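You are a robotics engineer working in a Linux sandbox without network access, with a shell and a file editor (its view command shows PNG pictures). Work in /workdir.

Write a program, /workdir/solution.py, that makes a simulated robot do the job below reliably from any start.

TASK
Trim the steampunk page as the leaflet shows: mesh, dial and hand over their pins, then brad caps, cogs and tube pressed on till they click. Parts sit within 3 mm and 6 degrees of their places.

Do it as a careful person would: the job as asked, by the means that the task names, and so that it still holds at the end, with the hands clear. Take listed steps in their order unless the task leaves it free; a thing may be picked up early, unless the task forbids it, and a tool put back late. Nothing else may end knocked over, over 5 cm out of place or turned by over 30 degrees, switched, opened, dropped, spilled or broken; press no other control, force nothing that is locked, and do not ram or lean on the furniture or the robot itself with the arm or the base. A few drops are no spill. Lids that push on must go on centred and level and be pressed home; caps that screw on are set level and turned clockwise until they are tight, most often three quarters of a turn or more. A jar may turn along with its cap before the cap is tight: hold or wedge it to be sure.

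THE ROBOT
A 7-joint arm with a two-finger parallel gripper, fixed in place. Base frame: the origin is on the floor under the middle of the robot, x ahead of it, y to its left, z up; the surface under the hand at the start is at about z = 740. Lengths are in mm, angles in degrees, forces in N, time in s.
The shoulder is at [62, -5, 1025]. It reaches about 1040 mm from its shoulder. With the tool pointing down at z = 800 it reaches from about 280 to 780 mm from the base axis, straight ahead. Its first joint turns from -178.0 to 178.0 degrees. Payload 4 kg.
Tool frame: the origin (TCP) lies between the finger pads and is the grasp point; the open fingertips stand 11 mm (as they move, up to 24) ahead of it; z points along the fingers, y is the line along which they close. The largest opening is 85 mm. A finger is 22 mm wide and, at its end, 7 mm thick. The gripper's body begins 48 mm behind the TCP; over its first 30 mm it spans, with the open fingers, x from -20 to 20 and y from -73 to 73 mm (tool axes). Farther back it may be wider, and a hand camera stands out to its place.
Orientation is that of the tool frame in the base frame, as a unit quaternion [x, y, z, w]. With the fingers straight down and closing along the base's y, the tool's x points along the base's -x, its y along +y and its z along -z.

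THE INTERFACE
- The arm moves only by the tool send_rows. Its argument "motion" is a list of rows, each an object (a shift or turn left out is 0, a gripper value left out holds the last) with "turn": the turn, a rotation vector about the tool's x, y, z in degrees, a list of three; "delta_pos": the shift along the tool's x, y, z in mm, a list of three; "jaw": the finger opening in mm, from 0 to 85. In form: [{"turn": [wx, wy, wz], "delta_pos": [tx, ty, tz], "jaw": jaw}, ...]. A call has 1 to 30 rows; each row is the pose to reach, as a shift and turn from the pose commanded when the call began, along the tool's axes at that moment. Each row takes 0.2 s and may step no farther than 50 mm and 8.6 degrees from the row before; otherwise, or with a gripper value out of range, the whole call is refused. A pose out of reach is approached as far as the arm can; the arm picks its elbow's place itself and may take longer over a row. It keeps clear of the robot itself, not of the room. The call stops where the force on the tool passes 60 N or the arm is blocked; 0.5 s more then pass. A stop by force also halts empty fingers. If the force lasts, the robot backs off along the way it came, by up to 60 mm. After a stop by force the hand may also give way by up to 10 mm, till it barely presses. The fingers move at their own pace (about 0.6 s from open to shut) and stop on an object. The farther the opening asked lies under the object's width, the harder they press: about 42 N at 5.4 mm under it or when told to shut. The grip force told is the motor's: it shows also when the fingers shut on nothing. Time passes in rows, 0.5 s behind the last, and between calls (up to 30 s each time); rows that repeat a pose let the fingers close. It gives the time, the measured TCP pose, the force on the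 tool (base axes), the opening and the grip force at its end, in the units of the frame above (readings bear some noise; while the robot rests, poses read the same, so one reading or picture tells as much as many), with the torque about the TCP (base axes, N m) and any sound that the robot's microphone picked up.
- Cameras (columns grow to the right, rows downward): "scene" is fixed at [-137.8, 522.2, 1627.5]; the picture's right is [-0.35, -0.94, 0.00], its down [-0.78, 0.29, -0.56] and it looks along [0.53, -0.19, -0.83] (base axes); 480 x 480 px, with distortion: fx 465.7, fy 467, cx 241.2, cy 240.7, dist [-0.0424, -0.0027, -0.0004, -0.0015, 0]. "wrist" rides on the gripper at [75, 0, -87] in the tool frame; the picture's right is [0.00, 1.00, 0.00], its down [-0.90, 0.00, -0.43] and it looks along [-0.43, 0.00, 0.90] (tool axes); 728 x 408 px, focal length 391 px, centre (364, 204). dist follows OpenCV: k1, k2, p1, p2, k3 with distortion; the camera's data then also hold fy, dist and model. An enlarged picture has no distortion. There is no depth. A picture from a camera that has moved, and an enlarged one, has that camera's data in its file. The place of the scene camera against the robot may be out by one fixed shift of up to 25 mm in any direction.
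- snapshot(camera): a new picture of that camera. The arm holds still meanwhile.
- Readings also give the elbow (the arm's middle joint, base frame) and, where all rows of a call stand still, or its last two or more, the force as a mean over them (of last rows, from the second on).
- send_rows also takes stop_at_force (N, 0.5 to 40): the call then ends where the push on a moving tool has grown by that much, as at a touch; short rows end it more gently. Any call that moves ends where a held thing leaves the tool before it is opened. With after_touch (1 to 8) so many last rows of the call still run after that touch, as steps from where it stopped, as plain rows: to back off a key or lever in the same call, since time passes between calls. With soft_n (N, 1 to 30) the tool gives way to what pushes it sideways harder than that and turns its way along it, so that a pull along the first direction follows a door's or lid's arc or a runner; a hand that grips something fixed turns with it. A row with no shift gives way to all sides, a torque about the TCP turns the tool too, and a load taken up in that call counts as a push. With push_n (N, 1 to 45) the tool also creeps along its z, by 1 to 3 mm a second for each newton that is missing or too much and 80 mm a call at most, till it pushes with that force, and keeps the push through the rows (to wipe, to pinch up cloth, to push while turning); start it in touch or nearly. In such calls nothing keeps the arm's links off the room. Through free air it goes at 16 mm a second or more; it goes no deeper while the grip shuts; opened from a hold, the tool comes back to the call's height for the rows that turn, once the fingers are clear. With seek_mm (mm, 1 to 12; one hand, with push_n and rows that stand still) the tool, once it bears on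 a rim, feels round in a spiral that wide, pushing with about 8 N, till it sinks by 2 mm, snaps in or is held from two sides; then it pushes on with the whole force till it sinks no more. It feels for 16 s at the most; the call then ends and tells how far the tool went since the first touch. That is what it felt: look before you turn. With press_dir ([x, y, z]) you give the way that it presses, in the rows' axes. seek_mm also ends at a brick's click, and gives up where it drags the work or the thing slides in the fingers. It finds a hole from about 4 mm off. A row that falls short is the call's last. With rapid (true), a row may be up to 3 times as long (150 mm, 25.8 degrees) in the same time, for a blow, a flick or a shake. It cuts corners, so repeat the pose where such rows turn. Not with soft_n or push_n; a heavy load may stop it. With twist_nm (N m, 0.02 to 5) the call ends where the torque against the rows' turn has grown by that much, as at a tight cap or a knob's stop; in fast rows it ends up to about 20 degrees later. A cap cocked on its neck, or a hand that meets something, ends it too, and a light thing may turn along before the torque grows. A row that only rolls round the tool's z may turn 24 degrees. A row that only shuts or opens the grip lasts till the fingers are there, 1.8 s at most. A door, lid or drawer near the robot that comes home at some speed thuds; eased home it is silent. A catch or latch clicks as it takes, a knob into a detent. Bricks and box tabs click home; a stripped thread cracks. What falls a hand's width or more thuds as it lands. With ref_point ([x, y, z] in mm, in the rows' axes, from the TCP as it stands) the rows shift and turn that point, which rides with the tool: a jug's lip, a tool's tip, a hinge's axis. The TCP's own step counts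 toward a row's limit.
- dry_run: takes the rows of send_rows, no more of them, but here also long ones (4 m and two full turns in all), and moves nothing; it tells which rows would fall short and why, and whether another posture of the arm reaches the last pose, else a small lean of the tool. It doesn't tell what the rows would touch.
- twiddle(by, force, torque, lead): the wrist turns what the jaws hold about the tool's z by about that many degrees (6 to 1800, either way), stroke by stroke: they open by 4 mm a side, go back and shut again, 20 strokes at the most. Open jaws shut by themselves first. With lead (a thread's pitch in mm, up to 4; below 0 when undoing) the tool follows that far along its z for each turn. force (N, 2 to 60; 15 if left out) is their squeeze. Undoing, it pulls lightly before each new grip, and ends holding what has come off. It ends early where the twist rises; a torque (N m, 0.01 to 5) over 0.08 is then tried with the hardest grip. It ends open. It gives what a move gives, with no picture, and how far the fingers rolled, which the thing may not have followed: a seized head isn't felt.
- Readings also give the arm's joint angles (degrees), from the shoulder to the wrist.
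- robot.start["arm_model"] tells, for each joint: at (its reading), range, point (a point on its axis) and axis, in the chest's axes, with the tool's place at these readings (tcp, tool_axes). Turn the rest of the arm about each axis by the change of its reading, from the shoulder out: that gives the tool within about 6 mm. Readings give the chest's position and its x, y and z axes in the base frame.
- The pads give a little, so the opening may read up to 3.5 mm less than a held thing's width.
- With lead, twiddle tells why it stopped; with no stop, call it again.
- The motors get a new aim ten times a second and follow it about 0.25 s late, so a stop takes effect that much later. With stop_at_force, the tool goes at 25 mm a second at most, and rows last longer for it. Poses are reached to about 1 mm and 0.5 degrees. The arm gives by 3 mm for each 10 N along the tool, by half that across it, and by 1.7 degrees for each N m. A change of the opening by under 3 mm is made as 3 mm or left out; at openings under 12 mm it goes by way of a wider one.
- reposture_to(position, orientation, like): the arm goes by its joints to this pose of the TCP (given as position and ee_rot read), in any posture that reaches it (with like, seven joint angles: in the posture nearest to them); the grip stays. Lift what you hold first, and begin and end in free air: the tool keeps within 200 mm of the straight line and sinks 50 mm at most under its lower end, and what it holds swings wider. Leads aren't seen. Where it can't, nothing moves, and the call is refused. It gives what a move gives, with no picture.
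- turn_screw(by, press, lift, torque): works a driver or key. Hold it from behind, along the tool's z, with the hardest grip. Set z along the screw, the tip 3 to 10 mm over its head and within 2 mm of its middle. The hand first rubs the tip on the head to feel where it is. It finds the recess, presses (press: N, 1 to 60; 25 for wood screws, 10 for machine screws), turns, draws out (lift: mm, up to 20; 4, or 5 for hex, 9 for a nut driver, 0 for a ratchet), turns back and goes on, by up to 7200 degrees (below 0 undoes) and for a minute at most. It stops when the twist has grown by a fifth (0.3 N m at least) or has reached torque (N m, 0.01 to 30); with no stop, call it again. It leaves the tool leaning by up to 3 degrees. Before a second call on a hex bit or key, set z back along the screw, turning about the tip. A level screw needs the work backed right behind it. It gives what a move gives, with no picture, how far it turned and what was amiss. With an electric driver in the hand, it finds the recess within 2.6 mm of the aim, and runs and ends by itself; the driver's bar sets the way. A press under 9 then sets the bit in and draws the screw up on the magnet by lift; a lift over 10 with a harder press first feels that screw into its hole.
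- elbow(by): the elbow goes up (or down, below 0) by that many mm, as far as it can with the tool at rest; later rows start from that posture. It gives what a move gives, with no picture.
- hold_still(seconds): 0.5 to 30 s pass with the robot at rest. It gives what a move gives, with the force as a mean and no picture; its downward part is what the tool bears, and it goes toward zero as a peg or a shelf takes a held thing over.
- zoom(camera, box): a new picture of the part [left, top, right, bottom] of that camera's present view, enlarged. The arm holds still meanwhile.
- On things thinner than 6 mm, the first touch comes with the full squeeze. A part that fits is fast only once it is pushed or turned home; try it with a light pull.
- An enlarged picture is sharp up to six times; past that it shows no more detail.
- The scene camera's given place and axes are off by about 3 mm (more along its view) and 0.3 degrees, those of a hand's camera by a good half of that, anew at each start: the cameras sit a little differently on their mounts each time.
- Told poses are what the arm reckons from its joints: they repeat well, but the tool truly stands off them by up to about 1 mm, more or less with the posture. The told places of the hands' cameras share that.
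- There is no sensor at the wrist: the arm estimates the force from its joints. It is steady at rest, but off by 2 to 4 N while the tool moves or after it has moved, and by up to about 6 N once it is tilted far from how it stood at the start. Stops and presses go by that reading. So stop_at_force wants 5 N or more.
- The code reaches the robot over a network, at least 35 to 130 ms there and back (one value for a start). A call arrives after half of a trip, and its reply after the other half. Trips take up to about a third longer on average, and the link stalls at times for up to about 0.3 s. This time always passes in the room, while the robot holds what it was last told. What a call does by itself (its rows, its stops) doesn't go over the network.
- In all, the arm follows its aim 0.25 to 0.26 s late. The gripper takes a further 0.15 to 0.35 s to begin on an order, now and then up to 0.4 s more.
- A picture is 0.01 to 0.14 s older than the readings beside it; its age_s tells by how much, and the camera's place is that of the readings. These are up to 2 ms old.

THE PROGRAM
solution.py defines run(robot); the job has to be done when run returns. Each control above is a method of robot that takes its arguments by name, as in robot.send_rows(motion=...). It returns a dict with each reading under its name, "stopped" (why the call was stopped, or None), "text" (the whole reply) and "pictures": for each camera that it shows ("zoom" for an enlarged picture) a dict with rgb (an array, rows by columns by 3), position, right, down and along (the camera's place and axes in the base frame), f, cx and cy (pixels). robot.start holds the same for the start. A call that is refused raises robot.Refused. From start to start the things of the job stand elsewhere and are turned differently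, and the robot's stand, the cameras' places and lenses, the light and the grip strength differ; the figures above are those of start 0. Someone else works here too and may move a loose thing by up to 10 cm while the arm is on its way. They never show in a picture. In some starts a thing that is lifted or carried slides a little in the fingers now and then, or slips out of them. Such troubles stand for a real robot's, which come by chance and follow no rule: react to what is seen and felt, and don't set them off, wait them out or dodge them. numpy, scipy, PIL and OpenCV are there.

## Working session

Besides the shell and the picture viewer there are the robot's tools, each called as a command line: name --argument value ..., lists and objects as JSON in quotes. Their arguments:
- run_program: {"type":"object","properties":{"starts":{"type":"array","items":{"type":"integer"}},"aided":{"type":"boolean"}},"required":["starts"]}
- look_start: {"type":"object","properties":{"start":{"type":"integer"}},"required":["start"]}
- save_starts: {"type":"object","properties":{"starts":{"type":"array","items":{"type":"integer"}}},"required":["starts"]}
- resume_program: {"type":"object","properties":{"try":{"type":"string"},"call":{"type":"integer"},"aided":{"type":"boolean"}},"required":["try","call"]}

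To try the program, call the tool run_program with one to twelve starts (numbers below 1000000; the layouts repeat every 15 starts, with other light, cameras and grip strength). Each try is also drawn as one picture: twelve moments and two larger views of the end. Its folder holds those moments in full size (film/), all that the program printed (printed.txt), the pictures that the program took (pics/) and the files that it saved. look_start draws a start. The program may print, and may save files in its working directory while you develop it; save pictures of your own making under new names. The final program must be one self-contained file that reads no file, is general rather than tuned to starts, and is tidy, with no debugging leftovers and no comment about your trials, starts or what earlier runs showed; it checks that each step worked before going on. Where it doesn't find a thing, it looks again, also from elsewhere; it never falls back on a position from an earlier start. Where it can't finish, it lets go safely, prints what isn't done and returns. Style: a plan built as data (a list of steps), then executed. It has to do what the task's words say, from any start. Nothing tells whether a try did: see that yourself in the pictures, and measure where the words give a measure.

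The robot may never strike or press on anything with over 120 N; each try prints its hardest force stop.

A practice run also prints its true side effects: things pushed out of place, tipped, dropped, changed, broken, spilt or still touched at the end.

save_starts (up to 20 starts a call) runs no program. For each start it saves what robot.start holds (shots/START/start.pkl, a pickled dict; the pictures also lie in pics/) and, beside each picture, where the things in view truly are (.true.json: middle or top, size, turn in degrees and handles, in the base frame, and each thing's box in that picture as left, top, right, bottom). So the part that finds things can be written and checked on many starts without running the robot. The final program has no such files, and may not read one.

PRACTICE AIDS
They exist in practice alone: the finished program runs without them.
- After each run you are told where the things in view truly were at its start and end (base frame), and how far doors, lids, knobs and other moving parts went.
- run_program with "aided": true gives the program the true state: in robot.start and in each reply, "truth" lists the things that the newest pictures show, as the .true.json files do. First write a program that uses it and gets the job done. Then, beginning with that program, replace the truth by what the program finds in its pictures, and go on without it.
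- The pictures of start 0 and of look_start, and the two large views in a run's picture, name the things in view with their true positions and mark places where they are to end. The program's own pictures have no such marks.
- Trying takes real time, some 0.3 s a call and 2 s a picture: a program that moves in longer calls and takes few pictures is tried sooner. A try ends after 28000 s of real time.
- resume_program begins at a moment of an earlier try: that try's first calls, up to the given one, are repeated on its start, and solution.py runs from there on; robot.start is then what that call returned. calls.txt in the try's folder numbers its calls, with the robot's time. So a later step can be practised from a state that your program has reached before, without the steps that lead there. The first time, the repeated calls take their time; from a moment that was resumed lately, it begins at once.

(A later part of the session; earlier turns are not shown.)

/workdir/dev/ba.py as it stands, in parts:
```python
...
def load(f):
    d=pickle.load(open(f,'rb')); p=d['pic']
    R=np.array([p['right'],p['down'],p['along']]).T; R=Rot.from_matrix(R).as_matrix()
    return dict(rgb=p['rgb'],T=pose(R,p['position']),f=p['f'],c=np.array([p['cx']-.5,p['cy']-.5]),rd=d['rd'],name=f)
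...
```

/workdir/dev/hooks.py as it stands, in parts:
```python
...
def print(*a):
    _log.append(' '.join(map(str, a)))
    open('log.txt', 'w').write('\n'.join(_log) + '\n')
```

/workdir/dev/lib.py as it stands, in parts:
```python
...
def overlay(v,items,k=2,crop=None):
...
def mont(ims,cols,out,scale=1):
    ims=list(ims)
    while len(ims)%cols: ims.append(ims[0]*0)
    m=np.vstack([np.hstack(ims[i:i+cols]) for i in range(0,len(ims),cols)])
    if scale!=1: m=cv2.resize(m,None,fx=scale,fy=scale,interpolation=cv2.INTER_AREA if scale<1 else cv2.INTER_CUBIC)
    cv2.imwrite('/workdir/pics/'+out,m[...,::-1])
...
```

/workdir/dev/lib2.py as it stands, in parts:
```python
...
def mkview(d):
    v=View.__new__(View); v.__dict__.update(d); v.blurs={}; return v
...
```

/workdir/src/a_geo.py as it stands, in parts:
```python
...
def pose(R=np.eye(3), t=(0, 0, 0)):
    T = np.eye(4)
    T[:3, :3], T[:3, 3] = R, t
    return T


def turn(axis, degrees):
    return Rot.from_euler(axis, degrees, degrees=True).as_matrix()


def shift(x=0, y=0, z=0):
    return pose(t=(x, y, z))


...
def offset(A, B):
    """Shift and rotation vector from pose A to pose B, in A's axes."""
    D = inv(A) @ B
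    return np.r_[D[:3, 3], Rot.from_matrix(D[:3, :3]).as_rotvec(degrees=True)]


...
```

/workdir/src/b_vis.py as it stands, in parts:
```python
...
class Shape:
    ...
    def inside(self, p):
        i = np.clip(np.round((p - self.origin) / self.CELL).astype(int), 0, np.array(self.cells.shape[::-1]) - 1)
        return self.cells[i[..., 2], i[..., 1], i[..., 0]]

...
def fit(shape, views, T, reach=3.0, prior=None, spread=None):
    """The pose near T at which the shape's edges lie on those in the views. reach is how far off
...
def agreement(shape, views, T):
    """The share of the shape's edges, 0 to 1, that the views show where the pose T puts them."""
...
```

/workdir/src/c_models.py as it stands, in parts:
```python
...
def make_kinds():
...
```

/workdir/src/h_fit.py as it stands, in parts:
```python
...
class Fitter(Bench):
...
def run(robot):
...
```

View /workdir/runs/012_start0/film.png

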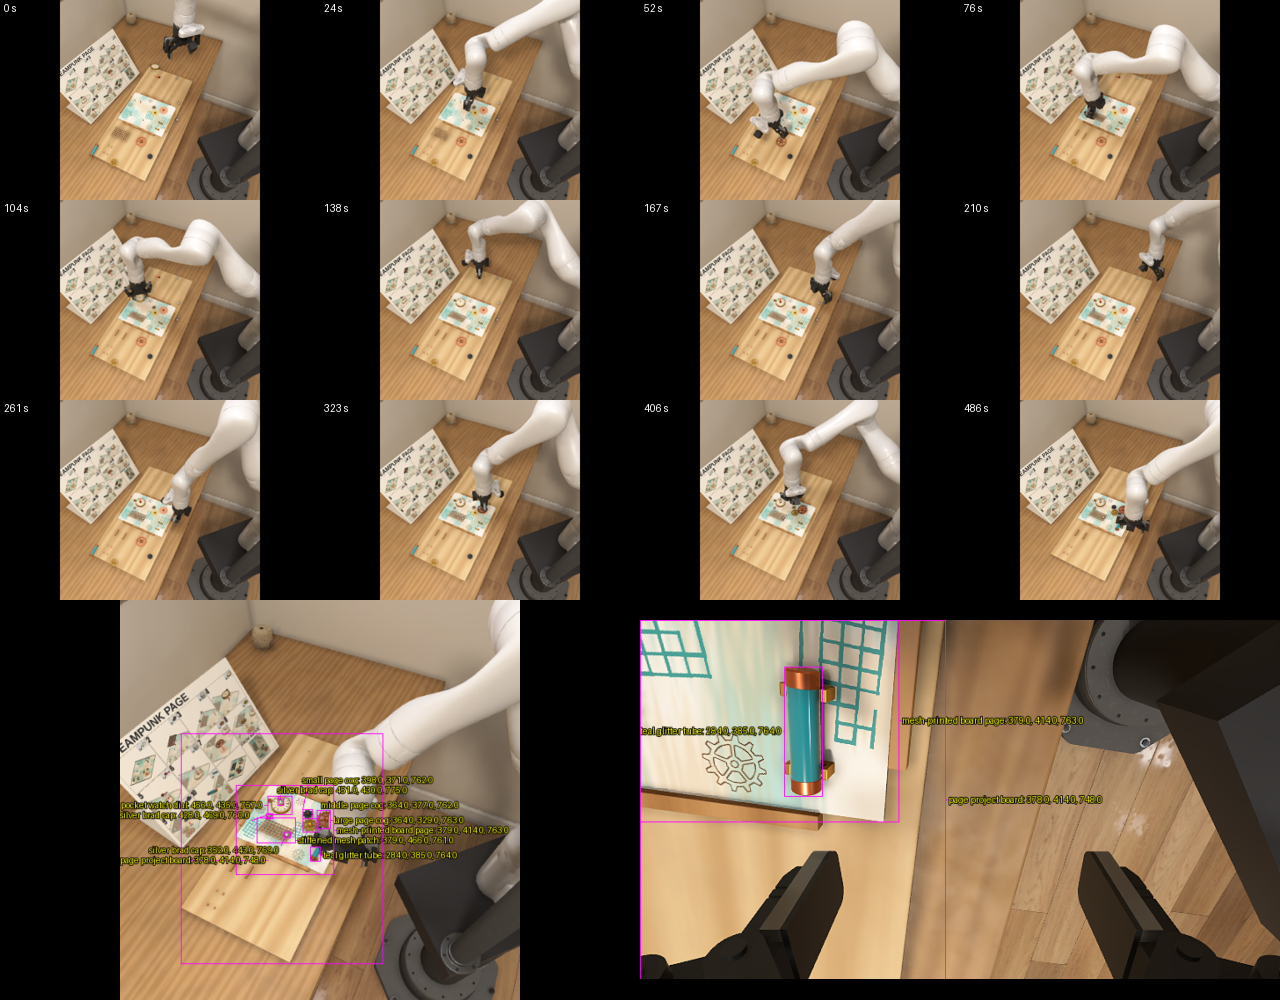

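```bash
cd /workdir; cat >> dev/lib2.py <<'E'
def tape(name):
    f=sorted(glob.glob(f'/workdir/runs/{name}*/tape.pkl'))[-1]
    st,log=pickle.load(open(f,'rb'))
    for r in [st]+[r for n,k,r in log]:
        if isinstance(r,dict):
            for p in r.get('pictures',{}).values(): p['enc']=p.pop('rgb')
    return st,log
def img(r):
    p=list(r['pictures'].values())[-1]; return cv2.imdecode(p['enc'],1)
def pic(r):
    p=list(r['pictures'].values())[-1]; return dict(p,rgb=img(r))
def extra(r): return [l for l in r['text'].splitlines() if not l.startswith(('t:','position','chest','elbow','joint','ee_rot','wrist_t','contact_f','gripper_w','grasp_f','mean force','picture'))]
E
cat > /tmp/q.py <<'E'
exec(open('/workdir/dev/lib2.py').read())
st,log=tape('012_start0')
keys=set()
for i,(n,k,r) in enumerate(log):
    keys|=set(r)
    if n=='send_rows' and extra(r) and not r['stopped']: print(i,r['t'],k.get('push_n'),[e[:230] for e in extra(r)])
print(keys)
print([(i,round(r['t'])) for i,(n,k,r) in enumerate(log) if r.get('pictures')])
E
python /tmp/q.py
```

```text
171 278.6 30 ['heard: snap']
228 372.3 30 ['heard: snap']
230 376.2 None ['heard: pop']
231 377.9 None ['heard: snap']
259 422.5 40 ['heard: snap']
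288 476.1 30 ['heard: snap']
{'1.68 times; it has an f, cx and cy of its own', 'elbow', 'stopped in row 8', 'truth', '2.76 times; it has an f, cx and cy of its own', '2.09 times; it has an f, cx and cy of its own', '1.96 times; it has an f, cx and cy of its own', '1.34 times; it has an f, cx and cy of its own', 'position', '2.91 times; it has an f, cx and cy of its own', '2.02 times; it has an f, cx and cy of its own', '3.07 times; it has an f, cx and cy of its own', 'stopped in row 3', 'chest position', 'wrist_torque', 'heard', 'stopped in row 12', 'chest axes', 'stopped', '2.84 times; it has an f, cx and cy of its own', 'gripper_width', 'contact_force', '2.10 times; it has an f, cx and cy of its own', '2.49 times; it has an f, cx and cy of its own', 'pictures', '2.94 times; it has an f, cx and cy of its own', '1.92 times; it has an f, cx and cy of its own', '1.70 times; it has an f, cx and cy of its own', 'grasp_force', 'mean force', "joints allow a turn about the tool's z of", '1.57 times; it has an f, cx and cy of its own', '2.04 times; it has an f, cx and cy of its own', 'joint angles', '1.30 times; it has an f, cx and cy of its own', '2.96 times; it has an f, cx and cy of its own', 'stopped in row 10', '2.46 times; it has an f, cx and cy of its own', '2.57 times; it has an f, cx and cy of its own', '1.63 times; it has an f, cx and cy of its own', '1.69 times; it has an f, cx and cy of its own', '2.79 times; it has an f, cx and cy of its own', 'text', '2.82 times; it has an f, cx and cy of its own', 'taken', '2.03 times; it has an f, cx and cy of its own', '1.79 times; it has an f, cx and cy of its own', 't', 'ee_rot', '2.83 times; it has an f, cx and cy of its own'}Traceback (most recent call last):
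  File "/tmp/q.py", line 8, in <module>
    print([(i,round(r['t'])) for i,(n,k,r) in enumerate(log) if r.get('pictures')])
                    ~^^^^^
KeyError: 't'
```

```bash
cd /workdir; cat > /tmp/q.py <<'E'
exec(open('/workdir/dev/lib2.py').read())
st,log=tape('012_start0')
for i in list(range(168,176))+list(range(225,233))+list(range(256,263))+list(range(286,293)):
    n,k,r=log[i]; print(i,n,r.get('t'),k.get('push_n'),np.round(k['motion'][-1]['delta_pos'],1),k['motion'][-1].get('jaw'),r['position'],r['contact_force'],r['gripper_width'],r['grasp_force'],r.get('heard'))
P=[i for i,(n,k,r) in enumerate(log) if r.get('pictures')]
G=[i for i in P if log[i][0]=='zoom' and log[i+1][0]=='snapshot']
print(G)
mont([img(log[i][2]) for i in G],3,'m0.png',0.7)
E
python /tmp/q.py
```

```text
168 send_rows 274.0 None [ 0.2 -0.  13.5] None [453.2, 430.7, 795.8] [-1.0, -2.1, 6.1] 13.2 41.6 None
169 send_rows 275.5 10 [0. 0. 0.] None [453.6, 431.2, 795.7] [-2.2, -3.9, 11.4] 13.2 41.4 None
170 send_rows 277.1 20 [0. 0. 0.] None [453.6, 431.7, 795.4] [-3.6, -6.9, 20.6] 13.2 41.6 None
171 send_rows 278.6 30 [0. 0. 0.] None [454.2, 431.3, 791.3] [-5.3, -7.8, 27.8] 13.2 41.1 snap
172 send_rows 280.2 40 [0. 0. 0.] None [455.1, 432.1, 786.6] [-7.3, -11.0, 36.9] 13.2 41.4 None
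173 send_rows 282.6 None [0. 0. 0.] 20.6 [455.0, 432.0, 786.7] [-0.1, -2.8, 1.6] 20.7 0.1 None
174 send_rows 283.7 None [  0.   0. -12.] None [455.0, 432.3, 785.9] [-0.8, -4.3, 14.0] 21.3 1.3 None
175 send_rows 285.1 None [ -1.1  -0.1 -33.2] None [453.5, 431.1, 809.6] [-1.1, -1.2, -1.8] 20.7 0.1 None
225 send_rows 367.6 None [ 0.   0.  13.7] None [364.1, 377.6, 785.0] [-1.2, -1.7, 5.0] 14.0 26.4 None
226 send_rows 369.2 10 [ 0. -0.  0.] None [364.4, 377.7, 785.0] [-2.2, -2.7, 9.0] 14.0 26.0 None
227 send_rows 370.7 20 [ 0. -0.  0.] None [364.6, 378.0, 783.3] [-3.8, -3.6, 20.0] 14.0 26.3 None
228 send_rows 372.3 30 [ 0. -0.  0.] None [364.3, 377.7, 782.5] [-5.6, -6.2, 29.6] 14.0 26.4 snap
229 send_rows 373.8 40 [ 0. -0.  0.] None [364.3, 377.7, 782.3] [-7.4, -8.6, 39.2] 14.0 26.8 None
230 send_rows 376.2 None [ 0. -0.  0.] 20.6 [364.0, 377.7, 782.6] [-1.1, -1.0, 0.2] 20.7 0.0 pop
231 send_rows 377.9 None [  0.   0. -12.] None [365.6, 378.4, 782.3] [0.9, -2.9, 11.4] 22.1 2.1 snap
232 send_rows 379.2 None [ -0.3  -0.4 -36.7] None [364.4, 377.6, 810.8] [-0.6, -1.1, -1.0] 20.7 0.1 None
256 send_rows 417.9 10 [ 0. -0.  0.] None [398.8, 370.4, 783.5] [-4.2, -4.4, 9.0] 13.7 41.8 None
257 send_rows 419.4 20 [ 0. -0.  0.] None [398.9, 370.7, 783.4] [-6.6, -6.7, 19.9] 13.7 41.8 None
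258 send_rows 421.0 30 [ 0. -0.  0.] None [399.2, 371.0, 783.0] [-8.1, -8.2, 30.4] 13.7 41.9 None
259 send_rows 422.5 40 [ 0. -0.  0.] None [398.7, 370.5, 782.2] [-10.9, -10.7, 39.4] 13.7 41.3 snap
260 send_rows 424.9 None [ 0. -0.  0.] 20.6 [398.6, 370.5, 782.2] [-1.9, -1.9, -0.7] 20.4 0.0 None
261 send_rows 426.1 None [ -0.  -0. -12.] None [399.0, 370.9, 781.7] [-5.5, -5.7, 19.2] 21.3 2.3 None
262 send_rows 427.4 None [  0.4  -0.1 -37.2] None [399.7, 369.8, 809.6] [-1.2, -1.6, -2.0] 20.4 0.1 None
286 send_rows 473.0 10 [ 0. -0. -0.] None [284.8, 384.5, 785.6] [-1.6, -3.5, 10.6] 14.0 41.8 None
287 send_rows 474.5 20 [ 0. -0. -0.] None [284.7, 384.6, 785.6] [-3.3, -4.9, 18.8] 14.0 41.7 None
288 send_rows 476.1 30 [ 0. -0. -0.] None [284.6, 384.6, 785.5] [-3.9, -8.2, 29.5] 14.0 41.3 snap
289 send_rows 477.7 40 [ 0. -0. -0.] None [284.6, 384.7, 785.3] [-5.3, -10.2, 39.5] 14.0 41.6 None
290 send_rows 480.0 None [ 0. -0. -0.] 20.0 [284.4, 384.3, 785.6] [-0.5, -1.7, 1.6] 19.6 0.2 None
291 send_rows 481.1 None [  0.   0. -12.] None [284.4, 384.1, 779.0] [-1.2, -2.9, 1.1] 19.6 0.1 None
292 send_rows 482.5 None [ -0.4   0.1 -39.9] None [284.8, 383.4, 818.9] [-1.4, -1.0, -0.5] 19.6 0.1 NoneTraceback (most recent call last):
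  File "/tmp/q.py", line 6, in <module>
    G=[i for i in P if log[i][0]=='zoom' and log[i+1][0]=='snapshot']
                                             ~~~^^^^^
IndexError: list index out of range
```

View /workdir/pics/m0.png

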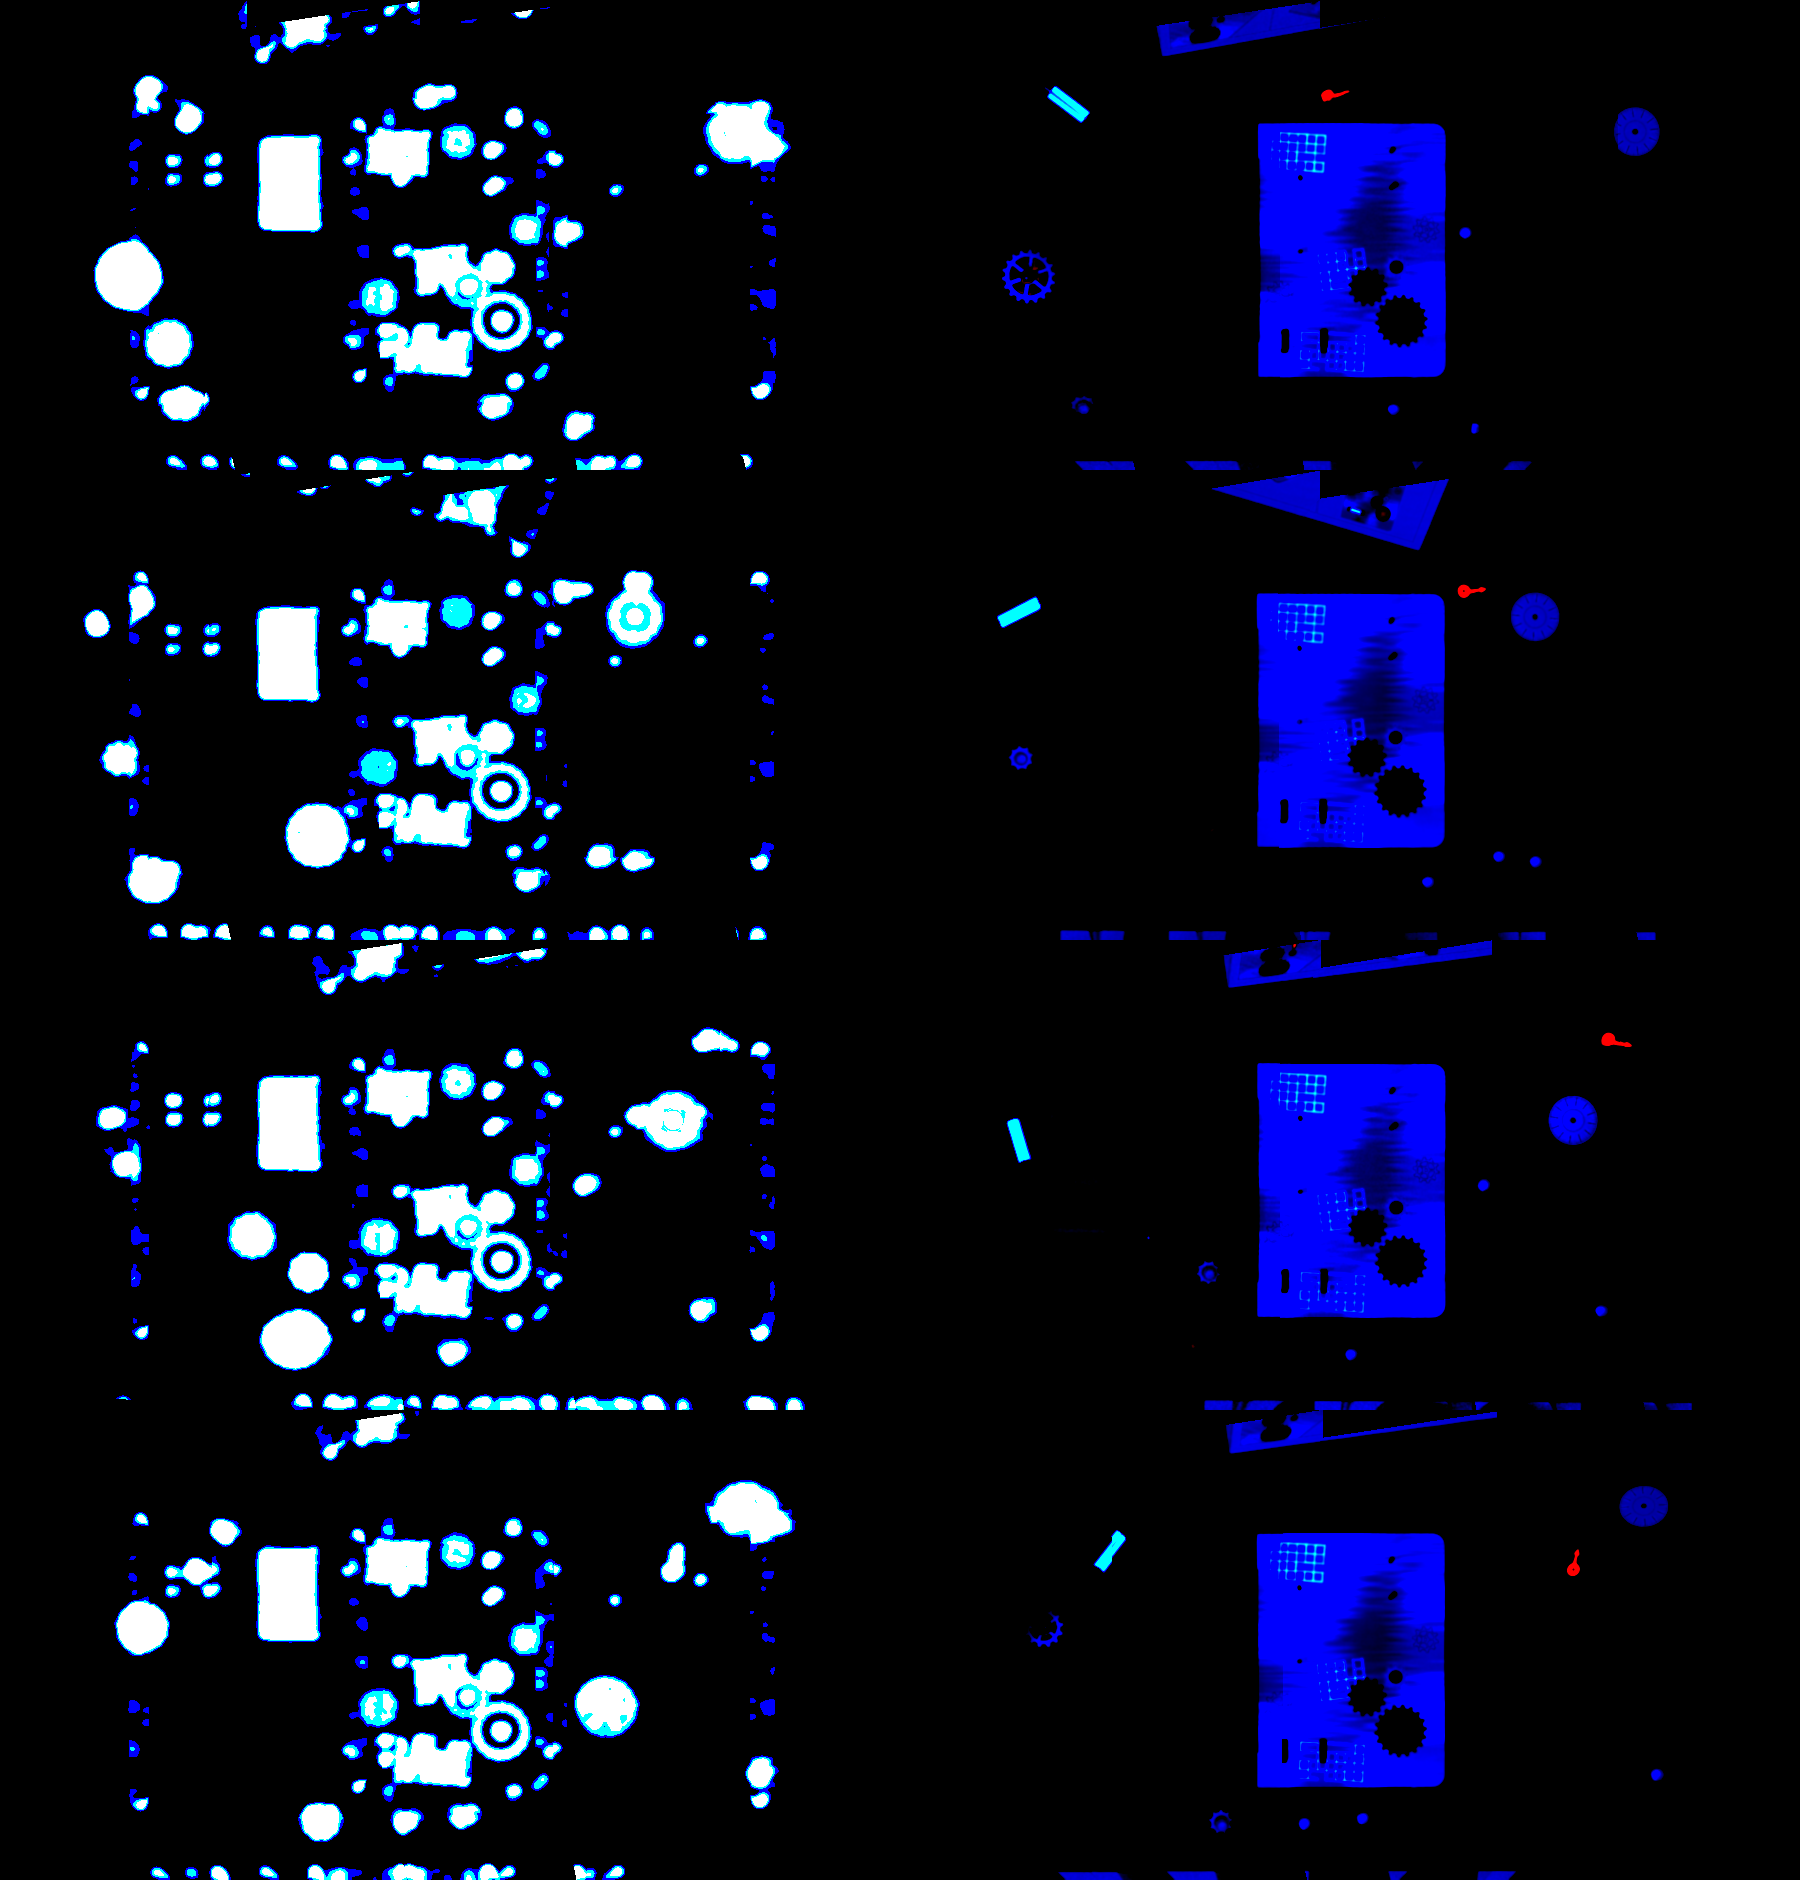

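```bash
cd /workdir; cat > /tmp/q.py <<'E'
exec(open('/workdir/dev/lib2.py').read())
st,log=tape('012_start0')
P=[i for i,(n,k,r) in enumerate(log[:-1]) if r.get('pictures')]
G=[i for i in P if log[i][0]=='zoom' and log[i+1][0]=='snapshot']
print(G)
for i in range(G[0]-6,G[0]+6):
    n,k,r=log[i]; print(i,n,r.get('t'),r.get('position'),r.get('contact_force'),r.get('gripper_width'),r.get('grasp_force'),r.get('heard'))
C=[i for i in P if i>G[0]+1][:1]
mont([img(log[i][2]) for i in [G[0],C[0],G[2],G[3],G[6],G[7],G[8],G[9],P[-1]]],3,'m0.png',0.6)
E
python /tmp/q.py
```

```text
[38, 61, 84, 109, 137, 165, 194, 222, 252, 282]
32 send_rows 61.0 [307.3, 576.1, 819.0] [1.3, -0.4, -0.6] 61.3 0.1 None
33 send_rows 64.5 [308.0, 577.1, 777.5] [-0.7, 1.4, 0.5] 61.3 0.0 None
34 send_rows 66.1 [308.0, 577.1, 777.6] [-0.7, 1.3, 0.6] 50.1 19.7 None
35 send_rows 67.4 [308.4, 577.1, 819.2] [-0.7, -1.8, -2.1] 50.1 18.9 None
36 send_rows 68.8 [367.2, 473.6, 818.3] [-1.4, 0.4, -0.8] 50.1 19.3 None
37 send_rows 70.2 [368.0, 473.7, 792.4] [-1.5, -0.7, -1.1] 50.1 19.7 None
38 zoom None None None None None None
39 snapshot None None None None None None
40 send_rows 71.3 [368.2, 473.9, 788.8] [-2.8, -0.8, 0.2] 50.1 18.3 None
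41 send_rows 72.2 [368.3, 474.4, 786.4] [-2.9, -2.1, 0.2] 44.5 0.1 None
42 send_rows 73.8 [368.3, 474.5, 786.4] [-3.1, -2.2, 0.2] 57.1 0.1 None
43 send_rows 75.1 [368.2, 474.0, 798.3] [-0.2, -0.9, -1.6] 57.1 0.1 None
```

View /workdir/pics/m0.png

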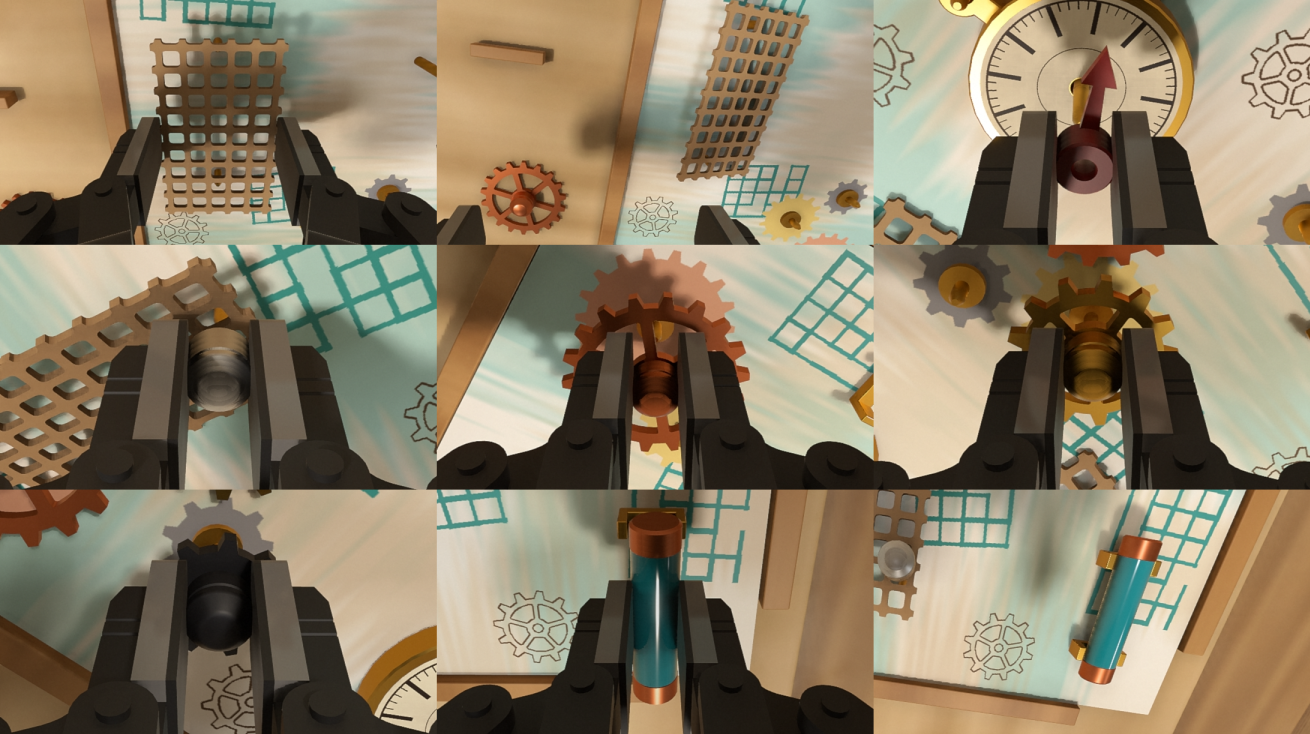

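```bash
cd /workdir; cat >> dev/lib2.py <<'E'
class Replay:
    class Refused(Exception): pass
    class End(Exception): pass
    def __init__(s,name,until=10**9):
        st,s.log=tape(name); s.i=0; s.until=until; s.start=s.open(st)
    def open(s,r): return dict(r,pictures={k:dict(p,rgb=cv2.imdecode(p['enc'],1)) for k,p in r.get('pictures',{}).items()})
    def __getattr__(s,name):
        def call(**kw):
            if s.i>=min(s.until,len(s.log)): raise s.End()
            n,k,r=s.log[s.i]; s.i+=1
            assert n==name,(s.i,n,name)
            if isinstance(r,str): raise s.Refused(r)
            return s.open(r)
        return call
E
cat > /tmp/q.py <<'E'
exec(open('/workdir/dev/lib2.py').read())
import builtins
_p=builtins.print; print=lambda *a:None
cases=[]
og=Fitter.gauge
def g(self):
    snap=self.arm.snap; got=[]
    self.arm.snap=lambda *a:(got.append(snap(*a)),got[-1])[1]
    prior=self.inside.copy(); og(self); self.arm.snap=snap; got[0].blurs={}
    cases.append((self.held.kind.name,got[0].__dict__,prior))
Fitter.gauge=g
try: run(Replay('012_start0'))
except Replay.End: pass
pickle.dump(cases,open('/workdir/dev/gauge0.pkl','wb'))
K=make_kinds()
n,v,prior=cases[6]; v=mkview(v); k=K[n]
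R=[]
for dx in range(-6,7,3):
  for dz in range(-6,7,3):
    for yaw in (-8,0,8):
      T=fit(k.shape,[v],v.tool@shift(dx,0,dz)@prior@pose(turn('z',yaw)),2.5,spread=(3,3,3,5,5,5)); R.append((agreement(k.shape,[v],T),T))
R.sort(key=lambda r:-r[0])
for a,T in R[:4]: _p(round(a,2),(inv(v.tool)@T)[:3,3]-prior[:3,3],offset(v.tool@prior,T)[3:])
mont([overlay(v,[(k.shape,v.tool@prior)],1),overlay(v,[(k.shape,R[0][1])],1)],2,'m0.png')
E
OMP_NUM_THREADS=1 python /tmp/q.py
```

```text
0.74 [-6.79 -0.12 -0.6 ] [ 0.3  -0.14  7.88]
0.74 [-6.78 -0.12 -0.61] [ 0.29 -0.15  7.87]
0.74 [-6.76 -0.12 -0.63] [ 0.28 -0.15  7.87]
0.59 [-7.54 -0.23  0.6 ] [  1.46   0.07 -11.97]
```

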